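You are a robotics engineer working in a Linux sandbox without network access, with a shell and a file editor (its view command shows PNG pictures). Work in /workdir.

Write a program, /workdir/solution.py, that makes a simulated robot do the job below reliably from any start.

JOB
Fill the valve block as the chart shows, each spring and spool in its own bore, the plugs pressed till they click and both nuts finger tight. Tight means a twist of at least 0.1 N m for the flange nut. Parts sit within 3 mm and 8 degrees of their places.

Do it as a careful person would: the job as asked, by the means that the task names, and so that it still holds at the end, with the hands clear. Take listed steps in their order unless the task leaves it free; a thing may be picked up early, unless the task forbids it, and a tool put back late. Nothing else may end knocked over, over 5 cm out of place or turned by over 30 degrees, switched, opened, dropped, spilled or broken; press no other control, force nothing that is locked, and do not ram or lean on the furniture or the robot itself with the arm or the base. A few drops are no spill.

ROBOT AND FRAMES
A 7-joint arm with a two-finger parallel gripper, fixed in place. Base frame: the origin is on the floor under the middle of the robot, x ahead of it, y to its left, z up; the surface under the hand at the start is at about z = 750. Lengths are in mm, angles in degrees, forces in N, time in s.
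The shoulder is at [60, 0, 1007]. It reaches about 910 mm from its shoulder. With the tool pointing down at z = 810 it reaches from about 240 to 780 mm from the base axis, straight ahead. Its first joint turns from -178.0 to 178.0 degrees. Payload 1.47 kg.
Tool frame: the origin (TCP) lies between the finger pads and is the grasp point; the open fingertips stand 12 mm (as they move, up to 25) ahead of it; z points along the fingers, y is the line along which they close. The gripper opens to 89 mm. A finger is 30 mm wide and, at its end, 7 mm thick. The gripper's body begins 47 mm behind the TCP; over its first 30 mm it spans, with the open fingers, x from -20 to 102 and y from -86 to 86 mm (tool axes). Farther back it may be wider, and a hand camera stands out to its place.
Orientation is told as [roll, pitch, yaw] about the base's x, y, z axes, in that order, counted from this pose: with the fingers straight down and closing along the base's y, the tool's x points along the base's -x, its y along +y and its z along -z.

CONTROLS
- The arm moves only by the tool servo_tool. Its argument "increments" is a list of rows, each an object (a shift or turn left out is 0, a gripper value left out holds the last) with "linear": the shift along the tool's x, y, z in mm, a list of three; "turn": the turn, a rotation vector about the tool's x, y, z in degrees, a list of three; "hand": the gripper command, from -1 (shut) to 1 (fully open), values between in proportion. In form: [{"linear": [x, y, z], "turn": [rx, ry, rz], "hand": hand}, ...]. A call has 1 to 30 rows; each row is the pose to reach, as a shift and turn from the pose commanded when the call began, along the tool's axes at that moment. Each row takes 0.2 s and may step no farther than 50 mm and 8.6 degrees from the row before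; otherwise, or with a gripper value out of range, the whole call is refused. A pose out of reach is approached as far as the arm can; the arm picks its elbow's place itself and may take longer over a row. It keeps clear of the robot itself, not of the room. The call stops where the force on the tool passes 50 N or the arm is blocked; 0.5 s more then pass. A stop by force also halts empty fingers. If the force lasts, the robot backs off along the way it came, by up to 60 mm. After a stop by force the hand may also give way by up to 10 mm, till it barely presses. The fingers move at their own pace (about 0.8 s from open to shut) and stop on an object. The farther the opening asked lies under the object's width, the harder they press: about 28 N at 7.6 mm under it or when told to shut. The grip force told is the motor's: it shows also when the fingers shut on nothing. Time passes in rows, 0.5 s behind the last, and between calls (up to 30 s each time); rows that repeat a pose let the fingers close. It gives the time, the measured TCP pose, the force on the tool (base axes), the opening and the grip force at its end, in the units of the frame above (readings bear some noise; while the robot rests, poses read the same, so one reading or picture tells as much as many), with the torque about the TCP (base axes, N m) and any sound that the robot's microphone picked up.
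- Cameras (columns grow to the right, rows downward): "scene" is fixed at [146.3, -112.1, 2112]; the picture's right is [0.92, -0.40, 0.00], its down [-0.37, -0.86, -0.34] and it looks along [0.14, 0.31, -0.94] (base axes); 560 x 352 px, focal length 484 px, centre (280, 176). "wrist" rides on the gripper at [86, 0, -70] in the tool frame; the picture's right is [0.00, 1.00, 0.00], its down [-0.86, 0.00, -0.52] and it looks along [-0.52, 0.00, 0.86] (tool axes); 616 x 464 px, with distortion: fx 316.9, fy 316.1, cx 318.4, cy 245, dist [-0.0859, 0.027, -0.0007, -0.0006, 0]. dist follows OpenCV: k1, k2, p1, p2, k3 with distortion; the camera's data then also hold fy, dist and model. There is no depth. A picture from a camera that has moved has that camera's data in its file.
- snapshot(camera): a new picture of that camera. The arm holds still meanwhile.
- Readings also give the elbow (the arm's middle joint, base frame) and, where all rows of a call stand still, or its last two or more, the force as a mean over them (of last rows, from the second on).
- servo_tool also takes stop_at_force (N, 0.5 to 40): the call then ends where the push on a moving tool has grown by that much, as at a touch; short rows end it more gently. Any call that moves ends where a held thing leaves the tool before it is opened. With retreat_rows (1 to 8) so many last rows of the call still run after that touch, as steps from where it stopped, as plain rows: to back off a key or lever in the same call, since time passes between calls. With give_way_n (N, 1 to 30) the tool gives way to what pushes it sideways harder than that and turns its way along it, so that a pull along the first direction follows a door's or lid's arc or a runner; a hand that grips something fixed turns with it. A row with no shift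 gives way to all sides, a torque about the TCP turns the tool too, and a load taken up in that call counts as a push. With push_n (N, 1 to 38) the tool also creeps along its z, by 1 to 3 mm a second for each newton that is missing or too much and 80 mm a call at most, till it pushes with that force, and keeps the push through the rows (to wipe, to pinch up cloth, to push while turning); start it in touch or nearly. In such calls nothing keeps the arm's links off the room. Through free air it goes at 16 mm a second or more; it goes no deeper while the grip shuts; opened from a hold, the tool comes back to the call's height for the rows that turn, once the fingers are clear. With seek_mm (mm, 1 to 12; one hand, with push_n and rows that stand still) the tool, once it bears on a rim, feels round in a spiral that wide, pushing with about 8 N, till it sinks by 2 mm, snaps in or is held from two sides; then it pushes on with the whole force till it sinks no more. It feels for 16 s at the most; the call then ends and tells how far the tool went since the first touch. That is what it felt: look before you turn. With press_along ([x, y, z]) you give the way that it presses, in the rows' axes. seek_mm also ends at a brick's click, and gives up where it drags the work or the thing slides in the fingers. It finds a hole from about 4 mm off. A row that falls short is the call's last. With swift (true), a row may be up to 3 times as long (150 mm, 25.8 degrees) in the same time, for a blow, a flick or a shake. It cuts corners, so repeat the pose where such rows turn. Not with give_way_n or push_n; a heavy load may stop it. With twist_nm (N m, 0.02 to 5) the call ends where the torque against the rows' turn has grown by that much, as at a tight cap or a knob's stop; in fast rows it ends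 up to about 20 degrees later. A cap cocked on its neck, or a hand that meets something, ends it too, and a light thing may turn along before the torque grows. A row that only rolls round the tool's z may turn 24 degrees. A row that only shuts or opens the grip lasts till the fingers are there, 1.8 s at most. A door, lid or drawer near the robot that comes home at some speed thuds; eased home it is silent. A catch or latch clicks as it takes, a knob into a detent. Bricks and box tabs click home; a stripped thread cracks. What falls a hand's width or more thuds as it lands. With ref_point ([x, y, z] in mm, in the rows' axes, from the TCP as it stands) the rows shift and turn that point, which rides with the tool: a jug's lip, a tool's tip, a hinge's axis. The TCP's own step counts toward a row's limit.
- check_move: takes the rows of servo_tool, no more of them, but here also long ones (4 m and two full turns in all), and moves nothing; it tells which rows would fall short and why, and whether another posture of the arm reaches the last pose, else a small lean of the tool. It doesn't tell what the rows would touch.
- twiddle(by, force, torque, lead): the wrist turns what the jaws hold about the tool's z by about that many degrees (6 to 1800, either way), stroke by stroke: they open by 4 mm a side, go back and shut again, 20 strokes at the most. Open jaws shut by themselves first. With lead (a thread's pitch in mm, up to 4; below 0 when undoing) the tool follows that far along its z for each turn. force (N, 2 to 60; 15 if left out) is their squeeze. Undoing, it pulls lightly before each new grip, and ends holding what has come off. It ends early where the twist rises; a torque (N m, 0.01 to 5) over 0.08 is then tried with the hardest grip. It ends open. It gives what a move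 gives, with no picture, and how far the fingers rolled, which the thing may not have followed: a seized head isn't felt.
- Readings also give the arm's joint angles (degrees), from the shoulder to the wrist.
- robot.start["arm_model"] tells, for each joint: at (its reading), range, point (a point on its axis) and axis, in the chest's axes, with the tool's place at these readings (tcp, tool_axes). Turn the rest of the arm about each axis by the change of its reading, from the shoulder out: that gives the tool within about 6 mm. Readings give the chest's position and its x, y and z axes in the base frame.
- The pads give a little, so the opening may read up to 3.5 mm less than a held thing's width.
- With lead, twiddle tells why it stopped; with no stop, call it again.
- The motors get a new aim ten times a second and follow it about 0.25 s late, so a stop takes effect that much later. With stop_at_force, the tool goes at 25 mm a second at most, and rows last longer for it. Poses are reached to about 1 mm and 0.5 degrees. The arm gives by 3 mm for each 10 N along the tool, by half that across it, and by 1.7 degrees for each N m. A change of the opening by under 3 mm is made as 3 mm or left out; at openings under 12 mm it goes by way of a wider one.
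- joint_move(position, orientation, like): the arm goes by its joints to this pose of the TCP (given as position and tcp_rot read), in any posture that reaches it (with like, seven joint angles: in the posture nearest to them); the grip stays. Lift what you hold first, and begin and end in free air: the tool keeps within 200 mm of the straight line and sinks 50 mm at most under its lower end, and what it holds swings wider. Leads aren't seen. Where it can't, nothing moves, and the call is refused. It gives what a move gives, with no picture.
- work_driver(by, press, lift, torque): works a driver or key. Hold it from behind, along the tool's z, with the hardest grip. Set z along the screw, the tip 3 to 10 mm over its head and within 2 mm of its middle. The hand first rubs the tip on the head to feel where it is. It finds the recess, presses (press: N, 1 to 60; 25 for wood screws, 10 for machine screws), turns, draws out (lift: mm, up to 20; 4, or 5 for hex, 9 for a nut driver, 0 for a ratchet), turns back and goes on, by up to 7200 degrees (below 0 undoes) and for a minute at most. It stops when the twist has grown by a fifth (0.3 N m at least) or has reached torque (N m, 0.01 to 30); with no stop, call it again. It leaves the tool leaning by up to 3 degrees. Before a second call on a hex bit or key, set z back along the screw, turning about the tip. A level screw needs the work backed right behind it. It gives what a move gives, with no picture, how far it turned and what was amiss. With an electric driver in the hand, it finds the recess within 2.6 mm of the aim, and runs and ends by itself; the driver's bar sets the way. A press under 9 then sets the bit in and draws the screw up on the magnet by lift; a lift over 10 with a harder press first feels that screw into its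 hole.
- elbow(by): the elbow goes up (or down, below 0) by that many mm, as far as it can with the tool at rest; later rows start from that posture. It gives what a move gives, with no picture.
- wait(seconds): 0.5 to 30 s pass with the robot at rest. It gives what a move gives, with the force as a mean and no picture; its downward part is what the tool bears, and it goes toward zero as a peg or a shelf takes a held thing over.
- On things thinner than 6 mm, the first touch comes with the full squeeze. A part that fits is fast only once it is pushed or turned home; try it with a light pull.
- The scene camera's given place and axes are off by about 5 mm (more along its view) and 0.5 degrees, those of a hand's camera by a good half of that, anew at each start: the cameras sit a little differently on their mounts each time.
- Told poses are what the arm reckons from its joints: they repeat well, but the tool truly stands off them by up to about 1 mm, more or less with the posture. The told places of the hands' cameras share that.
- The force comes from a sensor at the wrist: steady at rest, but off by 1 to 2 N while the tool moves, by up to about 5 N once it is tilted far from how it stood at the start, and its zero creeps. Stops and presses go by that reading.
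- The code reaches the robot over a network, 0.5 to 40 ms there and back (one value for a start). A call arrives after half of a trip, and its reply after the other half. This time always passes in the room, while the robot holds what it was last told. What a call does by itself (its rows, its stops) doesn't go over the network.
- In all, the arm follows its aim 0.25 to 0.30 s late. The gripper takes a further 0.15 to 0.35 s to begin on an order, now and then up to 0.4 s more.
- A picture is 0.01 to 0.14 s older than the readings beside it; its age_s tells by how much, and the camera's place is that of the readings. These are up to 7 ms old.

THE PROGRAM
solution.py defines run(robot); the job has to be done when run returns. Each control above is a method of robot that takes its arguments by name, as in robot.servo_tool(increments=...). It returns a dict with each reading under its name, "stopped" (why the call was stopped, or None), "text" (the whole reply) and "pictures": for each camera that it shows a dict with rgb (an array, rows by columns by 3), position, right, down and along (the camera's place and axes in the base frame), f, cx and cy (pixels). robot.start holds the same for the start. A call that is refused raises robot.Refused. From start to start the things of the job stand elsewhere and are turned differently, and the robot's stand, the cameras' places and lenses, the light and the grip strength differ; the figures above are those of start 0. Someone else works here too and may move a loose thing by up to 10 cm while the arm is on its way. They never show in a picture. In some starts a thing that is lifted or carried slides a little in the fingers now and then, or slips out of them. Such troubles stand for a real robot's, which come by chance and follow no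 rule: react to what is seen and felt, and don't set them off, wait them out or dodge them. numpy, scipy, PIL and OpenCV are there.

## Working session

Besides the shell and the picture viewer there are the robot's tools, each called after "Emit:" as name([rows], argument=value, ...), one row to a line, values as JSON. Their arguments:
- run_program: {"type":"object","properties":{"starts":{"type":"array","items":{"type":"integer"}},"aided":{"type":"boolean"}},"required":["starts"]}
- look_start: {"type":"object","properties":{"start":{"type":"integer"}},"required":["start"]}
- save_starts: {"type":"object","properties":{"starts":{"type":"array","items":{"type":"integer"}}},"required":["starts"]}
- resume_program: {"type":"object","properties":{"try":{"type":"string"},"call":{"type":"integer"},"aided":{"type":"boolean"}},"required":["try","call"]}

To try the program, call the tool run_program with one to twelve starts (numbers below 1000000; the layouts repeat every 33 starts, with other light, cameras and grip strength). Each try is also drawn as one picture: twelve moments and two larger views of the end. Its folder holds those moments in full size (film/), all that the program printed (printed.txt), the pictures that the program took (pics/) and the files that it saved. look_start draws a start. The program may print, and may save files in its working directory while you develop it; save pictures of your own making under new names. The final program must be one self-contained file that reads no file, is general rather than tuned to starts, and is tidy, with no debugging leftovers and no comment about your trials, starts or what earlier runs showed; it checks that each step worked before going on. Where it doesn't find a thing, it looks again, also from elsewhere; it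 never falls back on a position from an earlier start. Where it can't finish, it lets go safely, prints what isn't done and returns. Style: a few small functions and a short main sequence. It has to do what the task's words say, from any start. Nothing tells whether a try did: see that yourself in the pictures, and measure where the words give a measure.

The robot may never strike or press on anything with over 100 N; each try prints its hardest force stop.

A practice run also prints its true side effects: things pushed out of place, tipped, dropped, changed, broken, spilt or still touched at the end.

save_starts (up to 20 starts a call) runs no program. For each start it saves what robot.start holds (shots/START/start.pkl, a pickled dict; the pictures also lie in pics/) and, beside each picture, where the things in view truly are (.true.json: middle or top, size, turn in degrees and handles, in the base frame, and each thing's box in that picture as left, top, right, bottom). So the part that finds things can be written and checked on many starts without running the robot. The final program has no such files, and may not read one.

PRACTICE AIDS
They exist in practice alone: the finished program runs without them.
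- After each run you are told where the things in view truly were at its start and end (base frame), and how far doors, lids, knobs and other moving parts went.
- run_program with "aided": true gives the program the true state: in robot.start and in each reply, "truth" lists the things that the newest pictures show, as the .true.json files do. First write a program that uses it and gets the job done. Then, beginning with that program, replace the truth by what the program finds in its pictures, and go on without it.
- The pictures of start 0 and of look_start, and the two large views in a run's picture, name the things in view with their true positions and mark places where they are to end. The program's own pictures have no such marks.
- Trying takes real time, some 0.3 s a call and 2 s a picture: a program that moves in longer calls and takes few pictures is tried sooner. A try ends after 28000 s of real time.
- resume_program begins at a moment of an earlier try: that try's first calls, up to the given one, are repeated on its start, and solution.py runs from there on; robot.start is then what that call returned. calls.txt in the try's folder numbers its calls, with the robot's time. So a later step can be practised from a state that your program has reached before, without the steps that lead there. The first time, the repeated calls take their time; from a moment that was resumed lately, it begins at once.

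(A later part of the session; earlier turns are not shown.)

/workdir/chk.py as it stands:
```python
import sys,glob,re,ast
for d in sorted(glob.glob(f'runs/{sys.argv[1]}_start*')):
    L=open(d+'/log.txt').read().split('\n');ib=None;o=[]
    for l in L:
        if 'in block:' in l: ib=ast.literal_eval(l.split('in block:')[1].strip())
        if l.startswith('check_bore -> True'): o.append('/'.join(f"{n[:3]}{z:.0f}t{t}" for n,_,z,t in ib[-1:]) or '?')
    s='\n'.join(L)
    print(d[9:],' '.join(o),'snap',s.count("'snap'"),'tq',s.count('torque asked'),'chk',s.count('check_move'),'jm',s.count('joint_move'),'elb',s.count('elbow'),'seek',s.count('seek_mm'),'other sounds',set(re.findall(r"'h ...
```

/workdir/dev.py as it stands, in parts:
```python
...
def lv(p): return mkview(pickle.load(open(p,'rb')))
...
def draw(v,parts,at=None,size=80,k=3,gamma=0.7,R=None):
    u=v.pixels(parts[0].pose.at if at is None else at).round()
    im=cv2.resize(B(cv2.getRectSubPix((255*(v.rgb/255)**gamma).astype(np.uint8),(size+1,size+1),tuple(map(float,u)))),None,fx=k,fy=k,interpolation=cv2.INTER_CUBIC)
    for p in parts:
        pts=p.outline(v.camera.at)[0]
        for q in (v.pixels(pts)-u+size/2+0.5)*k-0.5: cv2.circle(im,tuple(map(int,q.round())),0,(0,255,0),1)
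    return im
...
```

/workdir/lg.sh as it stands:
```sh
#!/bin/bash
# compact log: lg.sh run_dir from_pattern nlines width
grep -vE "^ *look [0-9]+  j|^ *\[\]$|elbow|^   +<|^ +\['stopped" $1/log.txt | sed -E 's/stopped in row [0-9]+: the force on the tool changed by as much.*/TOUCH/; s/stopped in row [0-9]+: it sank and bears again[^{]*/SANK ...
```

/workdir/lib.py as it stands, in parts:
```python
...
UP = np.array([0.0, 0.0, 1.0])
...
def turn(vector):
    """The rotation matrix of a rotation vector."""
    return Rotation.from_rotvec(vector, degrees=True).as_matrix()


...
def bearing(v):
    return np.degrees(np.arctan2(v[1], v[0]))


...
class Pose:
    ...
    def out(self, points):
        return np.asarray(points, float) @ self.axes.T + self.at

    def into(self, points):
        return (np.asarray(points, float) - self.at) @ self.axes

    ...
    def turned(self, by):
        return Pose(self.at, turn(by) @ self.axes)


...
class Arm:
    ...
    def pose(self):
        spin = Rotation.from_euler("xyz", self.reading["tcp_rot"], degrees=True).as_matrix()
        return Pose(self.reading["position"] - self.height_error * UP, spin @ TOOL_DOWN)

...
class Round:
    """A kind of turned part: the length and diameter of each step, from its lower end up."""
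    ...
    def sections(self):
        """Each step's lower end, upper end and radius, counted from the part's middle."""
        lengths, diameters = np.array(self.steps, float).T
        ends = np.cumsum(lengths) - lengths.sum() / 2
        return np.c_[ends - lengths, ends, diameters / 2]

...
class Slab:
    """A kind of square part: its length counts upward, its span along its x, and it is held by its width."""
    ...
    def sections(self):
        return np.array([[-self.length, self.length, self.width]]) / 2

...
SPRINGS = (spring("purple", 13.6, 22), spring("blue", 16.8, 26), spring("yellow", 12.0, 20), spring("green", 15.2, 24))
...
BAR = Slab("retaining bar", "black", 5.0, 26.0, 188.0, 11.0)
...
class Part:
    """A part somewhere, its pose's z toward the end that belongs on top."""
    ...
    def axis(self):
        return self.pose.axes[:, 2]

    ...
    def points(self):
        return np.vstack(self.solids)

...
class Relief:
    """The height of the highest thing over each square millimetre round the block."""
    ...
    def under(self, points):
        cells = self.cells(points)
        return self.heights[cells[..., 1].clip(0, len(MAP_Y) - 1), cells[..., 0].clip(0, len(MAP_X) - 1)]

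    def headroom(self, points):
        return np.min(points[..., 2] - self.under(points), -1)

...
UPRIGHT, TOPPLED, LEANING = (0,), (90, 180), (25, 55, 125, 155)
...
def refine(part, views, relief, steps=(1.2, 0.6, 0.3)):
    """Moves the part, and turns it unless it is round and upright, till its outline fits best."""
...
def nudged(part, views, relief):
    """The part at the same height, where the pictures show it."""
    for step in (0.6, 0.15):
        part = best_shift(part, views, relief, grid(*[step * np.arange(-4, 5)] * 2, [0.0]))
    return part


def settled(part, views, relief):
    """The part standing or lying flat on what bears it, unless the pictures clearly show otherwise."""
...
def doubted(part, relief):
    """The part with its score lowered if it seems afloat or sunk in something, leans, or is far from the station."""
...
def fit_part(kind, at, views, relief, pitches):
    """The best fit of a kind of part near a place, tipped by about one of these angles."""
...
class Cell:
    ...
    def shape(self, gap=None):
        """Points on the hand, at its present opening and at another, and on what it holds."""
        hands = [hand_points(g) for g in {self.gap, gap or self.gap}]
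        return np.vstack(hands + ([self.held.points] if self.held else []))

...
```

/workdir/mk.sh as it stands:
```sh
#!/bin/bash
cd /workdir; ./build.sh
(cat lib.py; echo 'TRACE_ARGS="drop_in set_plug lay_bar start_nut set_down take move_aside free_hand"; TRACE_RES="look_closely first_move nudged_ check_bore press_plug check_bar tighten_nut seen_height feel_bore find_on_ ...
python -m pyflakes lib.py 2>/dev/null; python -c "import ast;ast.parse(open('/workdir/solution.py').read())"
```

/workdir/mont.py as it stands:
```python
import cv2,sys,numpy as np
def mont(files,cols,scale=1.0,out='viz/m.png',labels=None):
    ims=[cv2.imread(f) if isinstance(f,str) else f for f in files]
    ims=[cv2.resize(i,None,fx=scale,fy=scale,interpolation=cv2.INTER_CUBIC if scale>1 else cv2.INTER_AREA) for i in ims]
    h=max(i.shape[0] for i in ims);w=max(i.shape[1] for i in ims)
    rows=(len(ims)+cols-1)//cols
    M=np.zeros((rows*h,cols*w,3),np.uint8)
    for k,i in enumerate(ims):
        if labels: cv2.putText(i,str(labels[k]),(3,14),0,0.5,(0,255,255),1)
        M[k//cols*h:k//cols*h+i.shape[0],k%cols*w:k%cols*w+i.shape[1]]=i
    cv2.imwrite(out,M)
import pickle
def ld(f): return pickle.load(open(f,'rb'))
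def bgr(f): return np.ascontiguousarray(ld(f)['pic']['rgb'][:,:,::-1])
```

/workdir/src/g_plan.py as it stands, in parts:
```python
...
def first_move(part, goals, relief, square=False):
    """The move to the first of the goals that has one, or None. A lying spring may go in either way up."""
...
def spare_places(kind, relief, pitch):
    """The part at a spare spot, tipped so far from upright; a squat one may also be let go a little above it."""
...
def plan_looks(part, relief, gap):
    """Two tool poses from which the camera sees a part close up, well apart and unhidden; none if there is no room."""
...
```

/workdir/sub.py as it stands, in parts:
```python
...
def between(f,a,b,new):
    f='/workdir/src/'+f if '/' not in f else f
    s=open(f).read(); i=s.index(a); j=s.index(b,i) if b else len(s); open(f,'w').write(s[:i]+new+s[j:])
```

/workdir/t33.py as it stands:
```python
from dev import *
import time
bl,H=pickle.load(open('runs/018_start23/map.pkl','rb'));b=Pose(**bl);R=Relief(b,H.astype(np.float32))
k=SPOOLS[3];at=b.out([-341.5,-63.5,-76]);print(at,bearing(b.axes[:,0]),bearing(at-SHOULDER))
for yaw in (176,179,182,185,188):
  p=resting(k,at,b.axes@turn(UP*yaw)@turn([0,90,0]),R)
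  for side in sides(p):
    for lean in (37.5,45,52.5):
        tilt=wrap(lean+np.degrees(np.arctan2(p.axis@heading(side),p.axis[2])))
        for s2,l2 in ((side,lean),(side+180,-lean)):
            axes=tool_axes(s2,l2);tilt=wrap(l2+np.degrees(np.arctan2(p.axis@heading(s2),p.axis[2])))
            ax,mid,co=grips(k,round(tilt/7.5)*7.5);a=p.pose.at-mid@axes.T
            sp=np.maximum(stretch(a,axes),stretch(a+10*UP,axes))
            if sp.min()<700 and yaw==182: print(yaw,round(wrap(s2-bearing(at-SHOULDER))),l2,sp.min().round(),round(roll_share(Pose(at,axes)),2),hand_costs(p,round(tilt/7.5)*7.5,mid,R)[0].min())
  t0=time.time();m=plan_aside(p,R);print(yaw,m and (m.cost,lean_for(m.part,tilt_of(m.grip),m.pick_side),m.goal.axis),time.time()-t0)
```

```bash
cd /workdir && cat > e10.py <<'EOF'
from sub import *
between('g_plan.py','def plan_aside(','def plan_looks(','''def ways_aside(part):
    """Shapes that stand in for a part that is to be moved, each with the angle from upright at which it is set down.
    A toppled part may be held by its widest rim, end to end or a little askew."""
    kind, rim = part.kind, 2 * part.kind.sections[:, 2].max()
    if rim > kind.width and part.axis[2] < 0.99:
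        part = Part(Round(kind.name, kind.colour, ((kind.length, rim),)), part.pose)
    for pitch in (0,) if kind is BAR else (0, 20, 90) if kind.length < kind.width else (0, 90):
        yield part, pitch
    if abs(part.axis[2]) < 0.3:
        across = Pose(part.pose.at, turn(UP * (bearing(part.axis) + 90.0)))
        yield Part(Slab(kind.name, kind.colour, rim, kind.length, rim), across), 0
        for skew in (-10.0, 10.0):
            yield Part(part.kind, part.pose.turned(UP * skew)), 90
    if kind is not BAR:
        yield part, 180


def plan_aside(part, relief):
    """A move that takes a part to a spare place, as nearly upright as can be, or None."""
    moves = (first_move(shape, spare_places(shape.kind, relief, pitch), relief) for shape, pitch in ways_aside(part))
    return next(filter(None, moves), None)


''')
EOF
python e10.py && ./mk.sh && python t33.py | grep -v inf; cat t23.py
```

```text
[547.025 702.563 758.   ] -90.11912967804082 55.269817976219706
176 (np.float64(7.555301409928173), np.float64(45.0), array([ 0.543, -0.84 ,  0.   ])) 3.0444021224975586
179 (np.float64(7.7237067790969185), np.float64(52.5), array([ 0.543, -0.84 ,  0.   ])) 3.031494379043579
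182 (np.float64(6.981576034567983), np.float64(45.0), array([ 0.543, -0.84 ,  0.   ])) 7.581221580505371
185 (np.float64(7.35021289192245), np.float64(52.5), array([ 0.543, -0.84 ,  0.   ])) 7.375906229019165
188 (np.float64(7.876873417162454), np.float64(45.0), array([ 0.543, -0.84 ,  0.   ])) 7.516308784484863
from dev import *
import sys,time
from multiprocessing import Pool
def sample(seed):
    rng=np.random.default_rng(seed);i=int(rng.integers(33))
    blk,F,H=found(i);fixed=Relief(blk,H)
    st=steps();n=int(rng.choice([j for j in range(len(st)) if st[j][1] is not BAR]));_,kind,x,_,_=st[n]
    loose=list(F)
    for _,k,xx,_,_ in st[:n]:
        loose.remove(next(p for p in loose if p.kind is k));fixed=fixed.plus(seat(C(blk),k,xx).solids)
    src=next(p for p in loose if p.kind is kind);loose.remove(src)
    rel=fixed.plus([s for p in loose for s in p.solids])
    while True:
        t=rng.random();at=src.pose.at*t+(1-t)*blk.out([x,0,0])+np.r_[rng.normal(0,25,2),0]
        u=rng.random();pl=0.7 if kind in SPRINGS+SPOOLS else 0.15
        post='lying' if u<pl else 'up' if u<pl+(1-pl)*0.7 else 'down'
        ax={'lying':turn(UP*rng.uniform(0,360))@turn([0,90,0]),'up':np.eye(3),'down':turn([180,0,0])}[post]
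        p=resting(kind,at,ax,rel)
        if rel.headroom(p.points)>-0.5 and p.points[:,2].min()<TABLE_Z+25 and rel.under(p.pose.at)>p.points[:,2].min()-0.5 and blk.into(at)[1]>-240: break
    return i,blk,fixed,loose,p,post,x
class C:
    def __init__(s,b): s.block=b
def goals(c,kind,x):
    if kind in SPOOLS: return [place(c,kind,x,h) for h in (12-kind.length,-24.)]
    if kind in SPRINGS: return [place(c,kind,x,h) for h in (9.0 - kind.length, -8.0, -4.0, 0.0, 2.0, 4.0)]
    return [seat(c,kind,x)] if kind is PLUG else [place(c,kind,x,STUD_HEIGHT)]
def job(seed):
    i,blk,fixed,loose,p,post,x=sample(seed);t0=time.process_time()
    rel=fixed.plus([s for q in loose for s in q.solids]);k=p.kind
    if first_move(p,goals(C(blk),k,x),rel,k is NUT): r='direct'
    elif m:=plan_aside(p,rel): r="spare" if m.part.kind is k else type(m.part.kind).__name__
    elif plan_aside(p,fixed): r='NEIGH'
    else: r='NONE'
    return seed,i,k.name,post,blk.into(p.pose.at).round(),round(wrap(bearing(p.axis)-bearing(blk.axes[:,0]))),r,round(time.process_time()-t0,1)
if __name__=='__main__':
    with Pool(2) as P: R=P.map(job,range(int(sys.argv[1])),4)
    pickle.dump(R,open('viz/mc.pkl','wb'))
    print(Counter((r[2].split()[1],r[3],r[6]) for r in R));print(Counter(r[6] for r in R),np.mean([r[7] for r in R]),max(r[7] for r in R))
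    for r in R:
        if r[6]=='NONE': print(*r)
```

```bash
cd /workdir && ls viz | head -50 | tr '\n' ' '; ls runs/00[2-7]*/pics | head -40 | tr '\n' ' '; grep -l "valve chart" shots/*/pics/*wrist*.true.json | head
```

```text
bias.npy found0.pkl found1.pkl found10.pkl found11.pkl found12.pkl found13.pkl found14.pkl found15.pkl found16.pkl found17.pkl found18.pkl found19.pkl found2.pkl found20.pkl found21.pkl found22.pkl found23.pkl found24.pkl found25.pkl found26.pkl found27.pkl found28.pkl found29.pkl found3.pkl found30.pkl found31.pkl found32.pkl found4.pkl found5.pkl found6.pkl found7.pkl found8.pkl found9.pkl m.png m0.png m1.png m2.png mc.pkl mc0.pkl t6.pkl runs/002_start1/pics: 000_scene.json 000_scene.png 000_wrist.json 000_wrist.png  runs/004_start0/pics: 000_scene.json 000_scene.png 000_wrist.json 000_wrist.png 002_wrist.json 002_wrist.png 003_wrist.json 003_wrist.png 005_wrist.json 005_wrist.png 008_wrist.json 008_wrist.png 010_wrist.json 010_wrist.png 012_wrist.json 012_wrist.png 017_wrist.json 017_wrist.png 021_wrist.json 021_wrist.png 024_wrist.json 024_wrist.png 026_wrist.json 026_wrist.png 030_wrist.json 030_wrist.png 032_wrist.json 032_wrist.png 035_wrist.json 035_wrist.png 037_wrist.json 037_wrist.png 039_wrist.json shots/21/pics/000_wrist.true.json
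shots/23/pics/000_wrist.true.json
shots/29/pics/000_wrist.true.json
shots/4/pics/000_wrist.true.json
```

Emit:
run_program(starts=[91,94,98,89,69,72,78,93,68,92,80,82], aided=true)

```text
start 91: the program ran to its end; ended at 1307 s after 631 calls; force stops 0; side effects: none; picture: runs/024_start91/film.png
truly, at the start (base frame, mm): purple spring middle [250.0, 442.0, 757.0], turned -14.0 degrees; gold spool middle [371.0, 430.0, 771.0], turned -72.0 degrees; blue spring middle [378.0, 232.0, 763.0], turned 96.0 degrees; silver spool middle [380.0, 498.0, 769.0], turned 16.0 degrees; yellow spring middle [470.0, 163.0, 760.0], turned -39.0 degrees; red spool middle [265.0, 290.0, 772.0], turned 64.0 degrees; green spring middle [227.0, 349.0, 762.0], turned -98.0 degrees; black spool middle [305.0, 569.0, 770.0], turned -65.0 degrees; retaining bar middle [672.0, 85.0, 764.0], turned -45.0 degrees; bore plug middle [469.0, 283.0, 760.0], turned -28.0 degrees; bore plug middle [699.0, 188.0, 760.0], turned 32.0 degrees; bore plug middle [661.0, 295.0, 760.0], turned -94.0 degrees; bore plug middle [537.0, 143.0, 760.0], turned 26.0 degrees; flange nut middle [423.0, 156.0, 755.0], turned -70.0 degrees; flange nut middle [561.0, 45.0, 755.0], turned -135.0 degrees; seal kit middle [191.0, 559.0, 759.0], turned 41.0 degrees
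truly, at the end (base frame, mm): retaining bar middle [566.0, 297.0, 849.0], turned -45.0 degrees; flange nut middle [509.0, 354.0, 857.0], turned -65.0 degrees; flange nut middle [622.0, 240.0, 857.0], turned 97.0 degrees; valve chart middle [782.0, 434.0, 908.0], turned -58.0 degrees
truly, parts that move: blue mailer right lid wing turns from 90 (shut) to 0 (open) degrees: 0 at the start, 0 to 0 on the way, 0 at the end; blue mailer right inner wall turns from 90 (shut) to 0 (open) degrees: 0 at the start, 0 to 0 on the way, 0 at the end; blue mailer back wall turns from 90 (shut) to 0 (open) degrees: -0 at the start, -0 to -0 on the way, -0 at the end
The valve block is filled, its plugs have clicked and both nuts are tight.

start 94: the program ran to its end; ended at 1410 s after 714 calls; force stops 0; side effects: none; picture: runs/024_start94/film.png
truly, at the start (base frame, mm): purple spring middle [405.0, 445.0, 761.0], turned 63.0 degrees; gold spool middle [450.0, 221.0, 771.0], turned -72.0 degrees; blue spring middle [495.0, 521.0, 763.0], turned 86.0 degrees; silver spool middle [460.0, 59.0, 769.0], turned -157.0 degrees; yellow spring middle [705.0, 476.0, 760.0], turned -118.0 degrees; red spool middle [612.0, 318.0, 772.0], turned 96.0 degrees; green spring middle [528.0, 246.0, 762.0], turned 176.0 degrees; black spool middle [415.0, 364.0, 770.0], turned -69.0 degrees; retaining bar middle [535.0, -65.0, 764.0], turned -90.0 degrees; bore plug middle [671.0, 156.0, 760.0], turned 26.0 degrees; bore plug middle [804.0, -121.0, 760.0], turned 55.0 degrees; bore plug middle [409.0, -138.0, 760.0], turned -104.0 degrees; bore plug middle [632.0, 2.0, 760.0], turned -12.0 degrees; flange nut middle [442.0, -82.0, 755.0], turned -80.0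 degrees; flange nut middle [682.0, 79.0, 755.0], turned 111.0 degrees
truly, at the end (base frame, mm): retaining bar middle [610.0, 160.0, 849.0], turned 90.0 degrees; flange nut middle [610.0, 240.0, 857.0], turned -55.0 degrees; flange nut middle [610.0, 80.0, 857.0], turned -116.0 degrees; valve chart middle [823.0, 161.0, 908.0], turned -94.0 degrees
truly, parts that move: blue mailer right inner wall turns from 90 (shut) to 0 (open) degrees: 0 at the start, 0 to 0 on the way, 0 at the end
Mishap: the flange nut is no longer where it was.
The valve block is filled, its plugs have clicked and both nuts are tight.

start 98: the program ran to its end; ended at 1260 s after 629 calls; force stops 0; side effects: none; picture: runs/024_start98/film.png
truly, at the start (base frame, mm): purple spring middle [421.0, 519.0, 761.0], turned -154.0 degrees; gold spool middle [579.0, 269.0, 771.0], turned 96.0 degrees; blue spring middle [507.0, 322.0, 763.0], turned 21.0 degrees; silver spool middle [229.0, 442.0, 769.0], turned 15.0 degrees; yellow spring middle [428.0, 328.0, 760.0], turned 151.0 degrees; red spool middle [277.0, 490.0, 772.0], turned 85.0 degrees; green spring middle [513.0, 275.0, 762.0], turned -62.0 degrees; black spool middle [484.0, 225.0, 770.0], turned 172.0 degrees; retaining bar middle [707.0, 120.0, 764.0], turned -45.0 degrees; bore plug middle [527.0, 113.0, 760.0], turned -159.0 degrees; bore plug middle [519.0, 179.0, 760.0], turned -68.0 degrees; bore plug middle [653.0, -16.0, 760.0], turned -4.0 degrees; bore plug middle [625.0, 240.0, 760.0], turned 106.0 degrees; flange nut middle [460.0, 465.0, 755.0], turned 171.0 degrees; flange nut middle [584.0, 174.0, 755.0], turned 71.0 degrees
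truly, at the end (base frame, mm): retaining bar middle [601.0, 332.0, 849.0], turned -45.0 degrees; flange nut middle [544.0, 389.0, 857.0], turned 153.0 degrees; flange nut middle [658.0, 276.0, 857.0], turned 67.0 degrees; valve chart middle [777.0, 442.0, 908.0], turned -38.0 degrees
truly, parts that move: blue mailer right inner wall turns from 90 (shut) to 0 (open) degrees: 0 at the start, 0 to 0 on the way, 0 at the end; blue mailer right back ear turns from 90 (shut) to 0 (open) degrees: 0 at the start, 0 to 0 on the way, 0 at the end; blue mailer right lid wing turns from 90 (shut) to 0 (open) degrees: 0 at the start, 0 to 0 on the way, 0 at the end; blue mailer right wall top turns from 90 (shut) to 0 (open) degrees: 0 at the start, 0 to 0 on the way, 0 at the end
The valve block is filled, its plugs have clicked and both nuts are tight.

start 89: the program ran to its end; ended at 1516 s after 756 calls; force stops 0; side effects: none; picture: runs/024_start89/film.png
truly, at the start (base frame, mm): purple spring middle [405.0, 592.0, 761.0], turned 147.0 degrees; gold spool middle [536.0, 438.0, 771.0], turned -147.0 degrees; blue spring middle [599.0, 537.0, 763.0], turned 59.0 degrees; silver spool middle [422.0, 461.0, 769.0], turned 62.0 degrees; yellow spring middle [492.0, 441.0, 760.0], turned -28.0 degrees; red spool middle [670.0, 595.0, 772.0], turned 79.0 degrees; green spring middle [388.0, 344.0, 762.0], turned -73.0 degrees; black spool middle [546.0, 701.0, 758.0], turned -180.0 degrees; retaining bar middle [535.0, 135.0, 764.0], turned -90.0 degrees; bore plug middle [541.0, 392.0, 760.0], turned 156.0 degrees; bore plug middle [626.0, 129.0, 760.0], turned -26.0 degrees; bore plug middle [427.0, 142.0, 760.0], turned 6.0 degrees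; bore plug middle [718.0, 33.0, 760.0], turned -62.0 degrees; flange nut middle [480.0, 4.0, 755.0], turned -171.0 degrees; flange nut middle [535.0, 297.0, 755.0], turned -48.0 degrees
truly, at the end (base frame, mm): retaining bar middle [610.0, 361.0, 849.0], turned -90.0 degrees; flange nut middle [610.0, 440.0, 857.0], turned -145.0 degrees; flange nut middle [610.0, 280.0, 857.0], turned 159.0 degrees; valve chart middle [817.0, 336.0, 908.0], turned -94.0 degrees
Mishap: the fingers missed the bore plug.
The valve block is filled, its plugs have clicked and both nuts are tight.

start 69: the program ran to its end; ended at 1340 s after 663 calls; force stops 0; side effects: none; picture: runs/024_start69/film.png
truly, at the start (base frame, mm): purple spring middle [338.0, 298.0, 761.0], turned -93.0 degrees; gold spool middle [413.0, 482.0, 771.0], turned 67.0 degrees; blue spring middle [401.0, 525.0, 763.0], turned 10.0 degrees; silver spool middle [568.0, 250.0, 769.0], turned 83.0 degrees; yellow spring middle [472.0, 227.0, 760.0], turned 166.0 degrees; red spool middle [389.0, 301.0, 772.0], turned -67.0 degrees; green spring middle [334.0, 576.0, 762.0], turned -169.0 degrees; black spool middle [495.0, 366.0, 758.0], turned 136.0 degrees; retaining bar middle [672.0, 156.0, 764.0], turned -45.0 degrees; bore plug middle [407.0, 360.0, 760.0], turned -114.0 degrees; bore plug middle [493.0, 120.0, 760.0], turned 139.0 degrees; bore plug middle [744.0, 221.0, 760.0], turned 123.0 degrees; bore plug middle [818.0, 180.0, 760.0], turned -23.0 degrees; flange nut middle [688.0, -37.0, 755.0], turned -26.0 degrees; flange nut middle [512.0, 262.0, 755.0], turned -72.0 degrees
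truly, at the end (base frame, mm): retaining bar middle [566.0, 368.0, 849.0], turned -45.0 degrees; flange nut middle [622.0, 311.0, 857.0], turned -19.0 degrees; flange nut middle [509.0, 424.0, 857.0], turned -48.0 degrees; valve chart middle [605.0, 580.0, 908.0], turned -47.0 degrees
truly, parts that move: blue mailer right inner wall turns from 90 (shut) to 0 (open) degrees: 0 at the start, 0 to 0 on the way, 0 at the end
The valve block is filled, its plugs have clicked and both nuts are tight.

start 72: the program ran to its end; ended at 1393 s after 694 calls; force stops 0; side effects: none; picture: runs/024_start72/film.png
truly, at the start (base frame, mm): purple spring middle [531.0, 271.0, 761.0], turned -117.0 degrees; gold spool middle [524.0, 231.0, 771.0], turned -83.0 degrees; blue spring middle [566.0, 259.0, 758.0], turned -91.0 degrees; silver spool middle [393.0, 632.0, 769.0], turned 177.0 degrees; yellow spring middle [488.0, 215.0, 760.0], turned -135.0 degrees; red spool middle [447.0, 230.0, 772.0], turned 21.0 degrees; green spring middle [410.0, 346.0, 762.0], turned -179.0 degrees; black spool middle [599.0, 93.0, 770.0], turned -40.0 degrees; retaining bar middle [535.0, 35.0, 764.0], turned -90.0 degrees; bore plug middle [510.0, 175.0, 760.0], turned 154.0 degrees; bore plug middle [406.0, 12.0, 760.0], turned 167.0 degrees; bore plug middle [616.0, -61.0, 760.0], turned 115.0 degrees; bore plug middle [719.0, 88.0, 760.0], turned -2.0 degrees; flange nut middle [467.0, 330.0, 755.0], turned -152.0 degrees; flange nut middle [568.0, 309.0, 755.0], turned 137.0 degrees
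truly, at the end (base frame, mm): retaining bar middle [610.0, 261.0, 849.0], turned -90.0 degrees; flange nut middle [610.0, 340.0, 857.0], turned 160.0 degrees; flange nut middle [610.0, 180.0, 857.0], turned -36.0 degrees; valve chart middle [807.0, 364.0, 908.0], turned -69.0 degrees
truly, parts that move: blue mailer right inner wall turns from 90 (shut) to 0 (open) degrees: 0 at the start, 0 to 0 on the way, 0 at the end; blue mailer right wall top turns from 90 (shut) to 0 (open) degrees: 0 at the start, 0 to 0 on the way, 0 at the end; blue mailer right front ear turns from 90 (shut) to 0 (open) degrees: -0 at the start, -0 to -0 on the way, -0 at the end
The valve block is filled, its plugs have clicked and both nuts are tight.

start 78: the program ran to its end; ended at 1663 s after 836 calls; force stops 0; side effects: none; picture: runs/024_start78/film.png
truly, at the start (base frame, mm): purple spring middle [448.0, 425.0, 757.0], turned 121.0 degrees; gold spool middle [490.0, 505.0, 771.0], turned -123.0 degrees; blue spring middle [639.0, 116.0, 763.0], turned -141.0 degrees; silver spool middle [641.0, 338.0, 769.0], turned -22.0 degrees; red spool middle [432.0, 510.0, 772.0], turned 99.0 degrees; green spring middle [489.0, 124.0, 762.0], turned 42.0 degrees; black spool middle [446.0, 355.0, 758.0], turned -90.0 degrees; retaining bar middle [485.0, -115.0, 764.0], turned -90.0 degrees; bore plug middle [390.0, 176.0, 760.0], turned -151.0 degrees; bore plug middle [576.0, -124.0, 760.0], turned 117.0 degrees; bore plug middle [419.0, 81.0, 760.0], turned 42.0 degrees; bore plug middle [625.0, -8.0, 760.0], turned 37.0 degrees; flange nut middle [437.0, 154.0, 755.0], turned -144.0 degrees; flange nut middle [515.0, 67.0, 755.0], turned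 27.0 degrees; pinion pin middle [420.0, -344.0, 772.0], turned -90.0 degrees; pinion pin middle [420.0, -388.0, 772.0], turned -90.0 degrees
truly, at the end (base frame, mm): retaining bar middle [560.0, 110.0, 849.0], turned 90.0 degrees; flange nut middle [560.0, 190.0, 857.0], turned 166.0 degrees; flange nut middle [560.0, 30.0, 857.0], turned 12.0 degrees; valve chart middle [785.0, 65.0, 908.0], turned -92.0 degrees
truly, parts that move: blue mailer right inner wall turns from 90 (shut) to 0 (open) degrees: 0 at the start, 0 to 0 on the way, 0 at the end; blue mailer right wall top turns from 90 (shut) to 0 (open) degrees: 0 at the start, 0 to 0 on the way, 0 at the end; blue mailer right outer wall turns from 90 (shut) to 0 (open) degrees: -0 at the start, -0 to -0 on the way, -0 at the end; blue mailer right front ear turns from 90 (shut) to 0 (open) degrees: -0 at the start, -0 to -0 on the way, -0 at the end; blue mailer right back ear turns from 90 (shut) to 0 (open) degrees: 0 at the start, 0 to 0 on the way, 0 at the end
Mishap: the retaining bar slipped out of the fingers.
The valve block is filled, its plugs have clicked and both nuts are tight.

start 93: the program ran to its end; ended at 1497 s after 756 calls; force stops 0; side effects: none; picture: runs/024_start93/film.png
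truly, at the start (base frame, mm): purple spring middle [466.0, 32.0, 761.0], turned -52.0 degrees; gold spool middle [664.0, 42.0, 757.0], turned 103.0 degrees; blue spring middle [456.0, 126.0, 763.0], turned -103.0 degrees; silver spool middle [394.0, 42.0, 769.0], turned 53.0 degrees; yellow spring middle [580.0, 370.0, 760.0], turned -24.0 degrees; red spool middle [403.0, 234.0, 772.0], turned -70.0 degrees; green spring middle [676.0, 311.0, 762.0], turned 31.0 degrees; black spool middle [433.0, 297.0, 770.0], turned 80.0 degrees; retaining bar middle [535.0, -165.0, 764.0], turned -90.0 degrees; bore plug middle [654.0, -306.0, 760.0], turned 30.0 degrees; bore plug middle [692.0, -72.0, 760.0], turned 107.0 degrees; bore plug middle [522.0, -298.0, 760.0], turned -41.0 degrees; bore plug middle [474.0, 74.0, 760.0], turned 157.0 degrees; flange nut middle [646.0, 262.0, 755.0], turned 13.0 degrees; flange nut middle [621.0, -188.0, 755.0], turned 36.0 degrees
truly, at the end (base frame, mm): retaining bar middle [609.0, 61.0, 849.0], turned 90.0 degrees; flange nut middle [610.0, 140.0, 857.0], turned -35.0 degrees; flange nut middle [610.0, -20.0, 857.0], turned 29.0 degrees; valve chart middle [843.0, 71.0, 908.0], turned -96.0 degrees
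truly, parts that move: blue mailer right inner wall turns from 90 (shut) to 0 (open) degrees: 0 at the start, 0 to 0 on the way, 0 at the end
Mishap: the blue spring is no longer where it was.
The valve block is filled, its plugs have clicked and both nuts are tight.

start 68: the program ran to its end; ended at 1059 s after 820 calls; force stops 0; side effects: none; picture: runs/024_start68/film.png
truly, at the start (base frame, mm): purple spring middle [487.0, 14.0, 761.0], turned 51.0 degrees; gold spool middle [652.0, 102.0, 771.0], turned 60.0 degrees; blue spring middle [391.0, 38.0, 763.0], turned 90.0 degrees; silver spool middle [685.0, -8.0, 769.0], turned 132.0 degrees; yellow spring middle [608.0, -145.0, 766.0], turned -61.0 degrees; green spring middle [700.0, 256.0, 762.0], turned -147.0 degrees; black spool middle [405.0, -116.0, 770.0], turned 4.0 degrees; retaining bar middle [535.0, -265.0, 764.0], turned -90.0 degrees; bore plug middle [453.0, -383.0, 760.0], turned -29.0 degrees; bore plug middle [599.0, -299.0, 760.0], turned -29.0 degrees; bore plug middle [546.0, -34.0, 760.0], turned -55.0 degrees; bore plug middle [467.0, -325.0, 760.0], turned -45.0 degrees; flange nut middle [456.0, -45.0, 755.0], turned 71.0 degrees; flange nut middle [740.0, -251.0, 755.0], turned 129.0 degrees; pinion pin middle [470.0, -494.0, 772.0], turned -90.0 degrees; pinion pin middle [470.0, -538.0, 772.0], turned -90.0 degrees
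truly, at the end (base frame, mm): gold spool middle [610.0, 14.0, 802.0], turned 134.0 degrees; silver spool middle [610.0, -22.0, 804.0], turned 166.0 degrees; red spool middle [639.0, 31.0, 778.0], turned 82.0 degrees; green spring middle [700.0, 256.0, 762.0], turned -147.0 degrees; black spool middle [405.0, -116.0, 770.0], turned 4.0 degrees; retaining bar middle [535.0, -265.0, 764.0], turned -90.0 degrees; bore plug middle [453.0, -383.0, 760.0], turned -29.0 degrees; bore plug middle [599.0, -299.0, 760.0], turned -29.0 degrees; bore plug middle [546.0, -34.0, 760.0], turned -55.0 degrees; bore plug middle [467.0, -325.0, 760.0], turned -45.0 degrees; flange nut middle [456.0, -45.0, 755.0], turned 71.0 degrees; flange nut middle [740.0, -251.0, 755.0], turned 129.0 degrees; valve chart middle [847.0, 49.0, 908.0], turned -85.0 degrees
truly, parts that move: blue mailer right inner wall turns from 90 (shut) to 0 (open) degrees: 0 at the start, 0 to 0 on the way, 0 at the end; blue mailer right wall top turns from 90 (shut) to 0 (open) degrees: 0 at the start, 0 to 0 on the way, 0 at the end; blue mailer right outer wall turns from 90 (shut) to 0 (open) degrees: -0 at the start, -0 to -0 on the way, -0 at the end; blue mailer right front ear turns from 90 (shut) to 0 (open) degrees: -0 at the start, -0 to -0 on the way, -0 at the end
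Mishap: the yellow spring was not found.
Mishap: the yellow spring was not found.
Mishap: the yellow spring was not found.
Mishap: the yellow spring was not found.
Mishap: the yellow spring was not found.
Stopped: the yellow spring could not be fitted. Not done: yellow spring in bore 3, red spool in bore 3, green spring in bore 4, black spool in bore 4, plug in bore 1, plug in bore 2, plug in bore 3, plug in bore 4, bar on the studs, nut 1, nut 2.

start 92: the program ran to its end; ended at 1548 s after 765 calls; force stops 0; side effects: none; picture: runs/024_start92/film.png
truly, at the start (base frame, mm): purple spring middle [139.0, 567.0, 761.0], turned -161.0 degrees; gold spool middle [172.0, 404.0, 771.0], turned 175.0 degrees; blue spring middle [179.0, 599.0, 763.0], turned -106.0 degrees; silver spool middle [402.0, 304.0, 769.0], turned 136.0 degrees; yellow spring middle [508.0, 62.0, 760.0], turned 4.0 degrees; red spool middle [416.0, 511.0, 772.0], turned -4.0 degrees; green spring middle [381.0, 474.0, 762.0], turned 15.0 degrees; black spool middle [208.0, 382.0, 770.0], turned 151.0 degrees; retaining bar middle [601.0, 156.0, 764.0], turned -45.0 degrees; bore plug middle [635.0, 223.0, 760.0], turned -139.0 degrees; bore plug middle [584.0, 44.0, 760.0], turned -28.0 degrees; bore plug middle [750.0, 336.0, 760.0], turned 83.0 degrees; bore plug middle [617.0, 10.0, 760.0], turned -26.0 degrees; flange nut middle [716.0, 68.0, 755.0], turned -101.0 degrees; seal kit middle [120.0, 629.0, 759.0], turned 41.0 degrees
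truly, at the end (base frame, mm): retaining bar middle [495.0, 367.0, 849.0], turned -45.0 degrees; flange nut middle [438.0, 424.0, 857.0], turned -64.0 degrees; flange nut middle [552.0, 311.0, 857.0], turned -79.0 degrees; valve chart middle [590.0, 591.0, 908.0], turned -55.0 degrees
truly, parts that move: blue mailer right inner wall turns from 90 (shut) to 0 (open) degrees: 0 at the start, 0 to 0 on the way, 0 at the end; blue mailer right wall top turns from 90 (shut) to 0 (open) degrees: 0 at the start, 0 to 0 on the way, 0 at the end; blue mailer right front ear turns from 90 (shut) to 0 (open) degrees: -0 at the start, -0 to -0 on the way, -0 at the end; blue mailer front wall turns from 90 (shut) to 0 (open) degrees: 0 at the start, 0 to 0 on the way, 0 at the end; blue mailer back wall turns from 90 (shut) to 0 (open) degrees: -0 at the start, -0 to -0 on the way, -0 at the end; blue mailer lid turns from 90 (shut) to 0 (open) degrees: -0 at the start, -0 to -0 on the way, -0 at the end; blue mailer right outer wall turns from 90 (shut) to 0 (open) degrees: -0 at the start, -0 to -0 on the way, -0 at the end; blue mailer right back ear turns from 90 (shut) to 0 (open) degrees: 0 at the start, 0 to 0 on the way, 0 at the end
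Mishap: the green spring slipped out of the fingers.
The valve block is filled, its plugs have clicked and both nuts are tight.

start 80: the program ran to its end; ended at 1329 s after 661 calls; force stops 0; side effects: none; picture: runs/024_start80/film.png
truly, at the start (base frame, mm): purple spring middle [413.0, 464.0, 765.0], turned 86.0 degrees; gold spool middle [366.0, 712.0, 771.0], turned -79.0 degrees; blue spring middle [236.0, 482.0, 763.0], turned -175.0 degrees; silver spool middle [246.0, 651.0, 769.0], turned 9.0 degrees; yellow spring middle [440.0, 579.0, 760.0], turned -53.0 degrees; red spool middle [549.0, 535.0, 772.0], turned -24.0 degrees; green spring middle [490.0, 332.0, 762.0], turned 88.0 degrees; black spool middle [314.0, 483.0, 768.0], turned -156.0 degrees; retaining bar middle [672.0, 226.0, 764.0], turned -45.0 degrees; bore plug middle [797.0, 94.0, 760.0], turned -95.0 degrees; bore plug middle [711.0, 112.0, 760.0], turned -117.0 degrees; bore plug middle [555.0, 217.0, 760.0], turned 175.0 degrees; bore plug middle [415.0, 357.0, 760.0], turned 173.0 degrees; flange nut middle [596.0, 129.0, 755.0], turned 91.0 degrees; flange nut middle [522.0, 363.0, 755.0], turned -3.0 degrees
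truly, at the end (base frame, mm): retaining bar middle [565.0, 438.0, 849.0], turned -45.0 degrees; flange nut middle [622.0, 382.0, 857.0], turned 97.0 degrees; flange nut middle [509.0, 495.0, 857.0], turned 116.0 degrees; valve chart middle [719.0, 603.0, 908.0], turned -37.0 degrees
truly, parts that move: blue mailer right inner wall turns from 90 (shut) to 0 (open) degrees: 0 at the start, 0 to 0 on the way, 0 at the end; blue mailer right wall top turns from 90 (shut) to 0 (open) degrees: 0 at the start, 0 to 0 on the way, 0 at the end; blue mailer right front ear turns from 90 (shut) to 0 (open) degrees: -0 at the start, -0 to -0 on the way, -0 at the end; blue mailer right outer wall turns from 90 (shut) to 0 (open) degrees: -0 at the start, -0 to -0 on the way, -0 at the end
The valve block is filled, its plugs have clicked and both nuts are tight.

start 82: the program ran to its end; ended at 1363 s after 656 calls; force stops 0; side effects: none; picture: runs/024_start82/film.png
truly, at the start (base frame, mm): purple spring middle [322.0, 626.0, 761.0], turned -47.0 degrees; gold spool middle [192.0, 461.0, 771.0], turned 162.0 degrees; blue spring middle [426.0, 398.0, 763.0], turned -176.0 degrees; silver spool middle [394.0, 546.0, 759.0], turned -133.0 degrees; red spool middle [457.0, 558.0, 772.0], turned 5.0 degrees; green spring middle [371.0, 258.0, 762.0], turned -56.0 degrees; black spool middle [545.0, 488.0, 770.0], turned 137.0 degrees; retaining bar middle [601.0, 226.0, 764.0], turned -45.0 degrees; bore plug middle [304.0, 377.0, 760.0], turned 19.0 degrees; bore plug middle [719.0, 245.0, 760.0], turned 3.0 degrees; bore plug middle [664.0, 396.0, 760.0], turned -28.0 degrees; bore plug middle [402.0, 327.0, 760.0], turned 7.0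 degrees; flange nut middle [581.0, 318.0, 755.0], turned -120.0 degrees; flange nut middle [350.0, 305.0, 755.0], turned 128.0 degrees
truly, at the end (base frame, mm): retaining bar middle [495.0, 438.0, 849.0], turned 135.0 degrees; flange nut middle [438.0, 495.0, 857.0], turned -49.0 degrees; flange nut middle [552.0, 382.0, 857.0], turned 115.0 degrees; valve chart middle [639.0, 607.0, 908.0], turned -46.0 degrees
truly, parts that move: blue mailer right inner wall turns from 90 (shut) to 0 (open) degrees: 0 at the start, 0 to 0 on the way, 0 at the end
The valve block is filled, its plugs have clicked and both nuts are tight.
```

```bash
cd /workdir; python chk.py 024; ./lg.sh runs/024_start68 "drop_in. yellow" 14 200; grep -nE "look [0-9]+ |survey|drop_in|yellow" runs/024_start68/log.txt | sed -n '1,22p' | cut -c1-110; grep -n -A6 "drop_in( yellow" runs/024_start68/log.txt | head -12 | cut -c1-120
```

```text
start68 pur764t0 gol781t0 blu764t0 sil785t0 snap 0 tq 0 chk 0 jm 1 elb 41 seek 2 other sounds set() 5930
start69 pur764t0 gol781t0 blu764t0 sil785t0 yel764t0 red779t0 gre764t0 bla783t0 snap 4 tq 2 chk 0 jm 0 elb 19 seek 5 other sounds set() 4575
start72 pur764t0 gol781t0 blu764t0 sil785t0 yel764t0 red779t0 gre764t0 bla783t0 snap 4 tq 2 chk 0 jm 0 elb 13 seek 3 other sounds set() 3557
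start78 pur764t180 gol781t0 blu764t0 sil785t0 yel764t0 red779t0 gre764t0 bla783t0 snap 4 tq 2 chk 0 jm 0 elb 17 seek 5 other sounds set() 4614
start80 pur764t0 gol781t0 blu764t0 sil785t0 yel764t0 red779t0 gre764t0 bla783t0 snap 4 tq 2 chk 0 jm 0 elb 18 seek 2 other sounds set() 4509
start82 pur764t0 gol781t0 blu764t0 sil785t0 yel764t0 red779t0 gre764t0 bla783t0 snap 4 tq 2 chk 0 jm 0 elb 13 seek 2 other sounds set() 7876
start89 pur764t0 gol781t0 blu764t0 sil785t0 yel764t0 red779t0 gre764t0 bla783t0 snap 4 tq 2 chk 0 jm 0 elb 24 seek 5 other sounds set() 6767
start91 pur764t180 gol781t0 blu764t0 sil785t0 yel764t0 red779t0 gre764t0 bla783t0 snap 4 tq 2 chk 0 jm 0 elb 9 seek 5 other sounds set() 1462
start92 pur764t0 gol781t0 blu764t0 sil785t0 yel764t0 red779t0 gre764t0 bla783t0 snap 4 tq 2 chk 0 jm 0 elb 18 seek 3 other sounds {'thud'} 0416
start93 pur764t0 gol781t0 blu764t0 sil785t0 yel764t0 red779t0 gre764t0 bla783t0 snap 4 tq 2 chk 0 jm 1 elb 13 seek 2 other sounds set() 6149
start94 pur764t0 gol781t0 blu764t0 sil785t0 yel764t0 red779t0 gre764t0 bla783t0 snap 4 tq 2 chk 0 jm 1 elb 8 seek 3 other sounds set() 0685
start98 pur764t0 gol781t0 blu764t0 sil785t0 yel764t0 red779t0 gre764t0 bla783t0 snap 4 tq 2 chk 0 jm 0 elb 13 seek 4 other sounds set() 9883
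drop_in( yellow spring 18.00) call 207 t314
 lc -> None
 survey [-2.96 -4.09 -1.36 -0.1 0.05 0.07 2.2 ] [611.29 -39.06 834. ]
 lc -> None
 survey [-2.96 -4.09 -1.36 -0.1 0.05 0.07 2.2 ] [611.29 -39.06 834. ]
 find_on_block -> <yellow spring [-53.7 0.2 3.6] ax-0.06 s0.34>
 survey [-2.96 -4.09 -1.36 -0.1 0.05 0.07 2.2 ] [611.29 -39.06 834. ]
 find_on_block -> <yellow spring [-52.3 2.2 3. ] ax-0.09 s0.28>
 TROUBLE the yellow spring was not found
free_hand() call 331 t450
 . {'f': 3.0} [18. -0.1 25. ] [0.0, 0.1, 0.7] [-0.03, 0.04, 0.0] gap 0.0 TOUCH
 lower -> 4.20
 feel_bore -> 0.20
 in block: []
 colour [55.335, 0.157, 0.091]
1:look 1  j [ -4   5  24 -10]
2:look 2  j [-1  0 65 88]
3:look 3  j [-5  2 66 78]
4:look 4  j [ 16  -5  66 -91]
5:survey [-2.1  -3.22 -1.01  0.1  -0.17  0.    2.39] [611.41 -38.98 834.  ]
6: look 5  j [  6  32  32 -50]
7: look 6  j [-15  37  42 -77]
8: look 7  j [ -6  32  40 -56]
9: look 8  j [ -3  21  25 -32]
10: look 9  j [ 2 -8 22 12]
11: look 10  j [  6 -29  32  48]
12: look 11  j [ 13 -30  34  64]
13: look 12  j [-12 -28  30  33]
17:   <yellow spring [106.   -1.4 -66.2] ax1.00 s0.49>
29:look 13  j [-18   7  57  85]
30:look 14  j [-5  2 56 -2]
31:look 15  j [ -7   3  57 -10]
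32:look 16  j [  5  -2  57 -97]
38:drop_in( purple spring -54.00) call 67 t87
39:  look 17  j [-5  1 40 59]
40:  look 18  j [  0   0  40 -59]
44:  look 19  j [-2  0 39  2]
107:drop_in( yellow spring 18.00) call 207 t314
108-  look 33  j [-16   7  56 113]
109-  look 34  j [ 2 -2 60  1]
110- look_closely -> None
111- survey [-2.96 -4.09 -1.36 -0.1   0.05  0.07  2.2 ] [611.29 -39.06 834.  ]
112-  look 35  j [ -1  21  26 -35]
113-  look 36  j [-26  35  39 -71]
--
191:drop_in( yellow spring 18.00) call 345 t479
192- survey [-2.96 -4.09 -1.36 -0.1   0.05  0.07  2.2 ] [611.29 -39.06 834.  ]
193-  look 62  j [-20  -5  27 -16]
194-  . elbow {'by': 300} [  70.5 -176.8  142.4] [-0.2, 0.1, 0.0] [-0.03, -0.03, -0.01] gap 88.8  {'out of reach, approa
```

View /workdir/runs/024_start82/film.png

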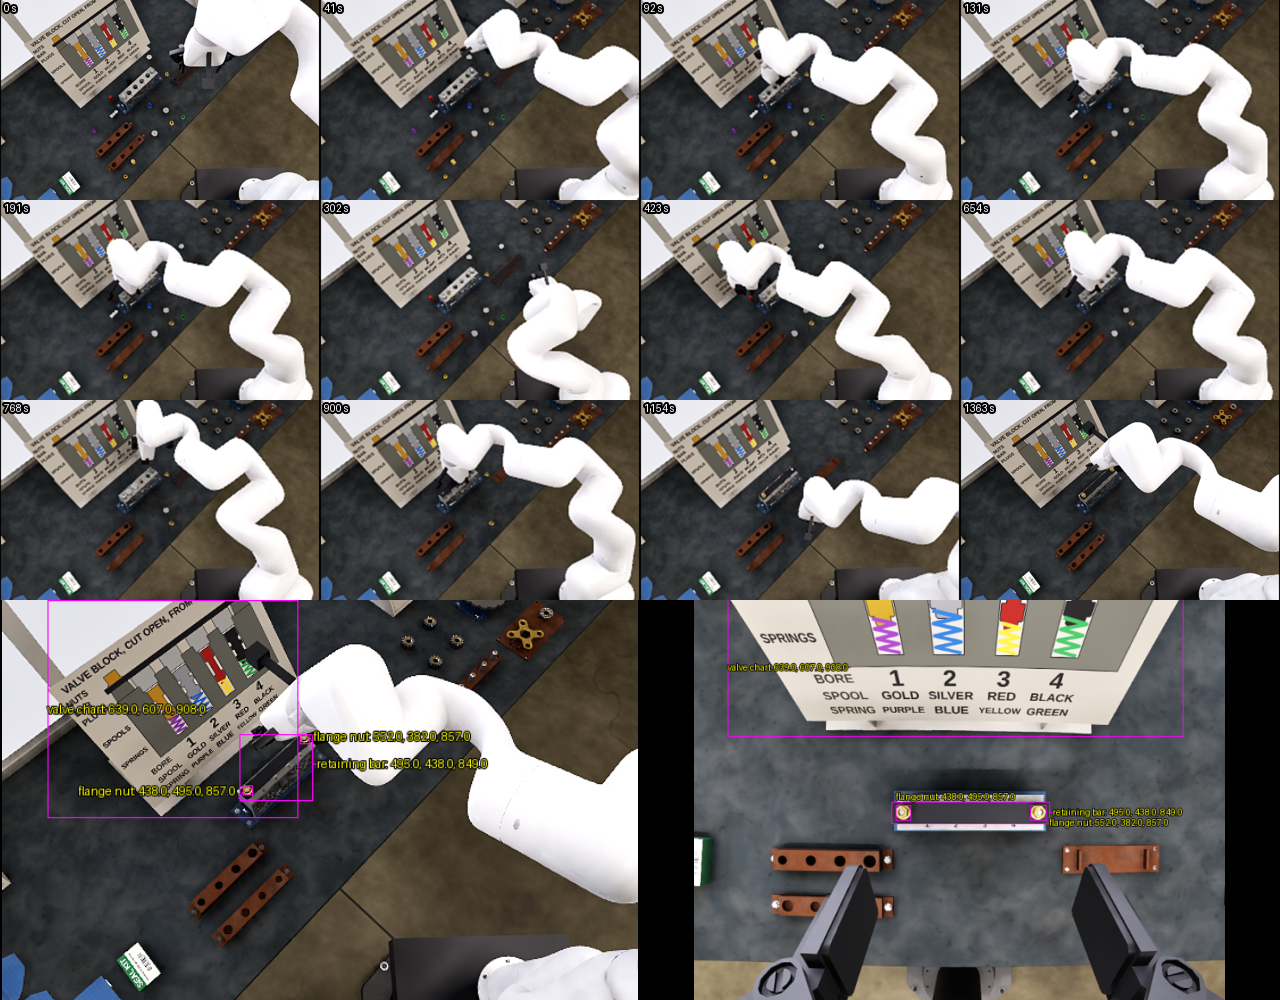

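```bash
cd /workdir && cat > t35.py <<'EOF'
from dev import *
d='runs/024_start68'
bl,H=pickle.load(open(d+'/map.pkl','rb'));b=Pose(**bl);R=Relief(b,H.astype(np.float32))
vs=[lv(f'{d}/v{n:03d}.pkl') for n in (33,34)];k=SPRINGS[2]
f=fit_part(k,b.out([106,-1.4,-66.2]),vs,R,UPRIGHT);print(f.score,b.into(f.pose.at))
g=refine(f,vs,R,(0.3,));print(g.score);g=settled(g,vs,R);print(g.score,b.into(g.pose.at),doubted(g,R).score,np.mean(R.under(g.points)>g.points[:,2]+4),R.headroom(g.points))
t=Part(k,Pose(np.array([608.4,-145,766.]),np.eye(3)));print(b.into(t.pose.at),nudged(t,vs,R).score)
cv2.imwrite('viz/m.png',np.hstack([draw(v,ps,at=g.pose.at,size=90,k=3) for v in vs for ps in ([],[g])]))
EOF
python t35.py; grep -h "yellow spring" runs/016_start2/log.txt | head -4 | cut -c1-220; grep -B3 -A3 thud runs/024_start92/log.txt | cut -c1-250
```

```text
0.42939853912051823 [105.199  -1.999 -66.8  ]
0.738360016893635
0.6996552919608621 [105.499  -2.    -68.   ] 0.44965529196086207 0.25 -26.0
[105.937  -2.991 -68.   ] 0.7002517917979754
   <yellow spring [106.   -2.  -66.2] ax1.00 s0.68>
drop_in( yellow spring 18.00) call 159 t297
  settled -> <yellow spring [105.   -2.1 -68. ] ax1.00 s0.68 err[-0.2 -0.2  0. ]t0>
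 look_closely -> <yellow spring [105.   -2.1 -68. ] ax1.00 s0.68 err[-0.2 -0.2  0. ]t0>
  . elbow {'by': 300} [-159.9   -3.5    8.5] [-0.1, -0.3, -0.1] [0.04, -0.03, 0.03] gap 24.1  {'out of reach, approached as far as the arm can': 'row 1'} [32.8, 30.4, 27.3, 100.7, -16.8, 52.7, -48.7]
  look 46  j [10 -6 50 45]
  lower -> 0.13
 . servo_tool {} [-100.4   -1.7   75.2] [0.0, -0.5, -0.1] [0.07, -0.01, 0.03] gap 0.0 stopped in row 11: the held thing left the tool; the commanded pose is now the measured one {'heard': 'thud'} 
 TROUBLE the green spring slipped out of the fingers
free_hand() call 330 t511
   . servo_tool {'stop_at_force': 3.0} [54.7  0.1 24.5] [-0.1, -0.4, 0.7] [0.03, 0.0, 0.04] gap 0.0 stopped in row 7: the force on the tool changed by as much as was asked; the commanded pose now lies on the ro  
```

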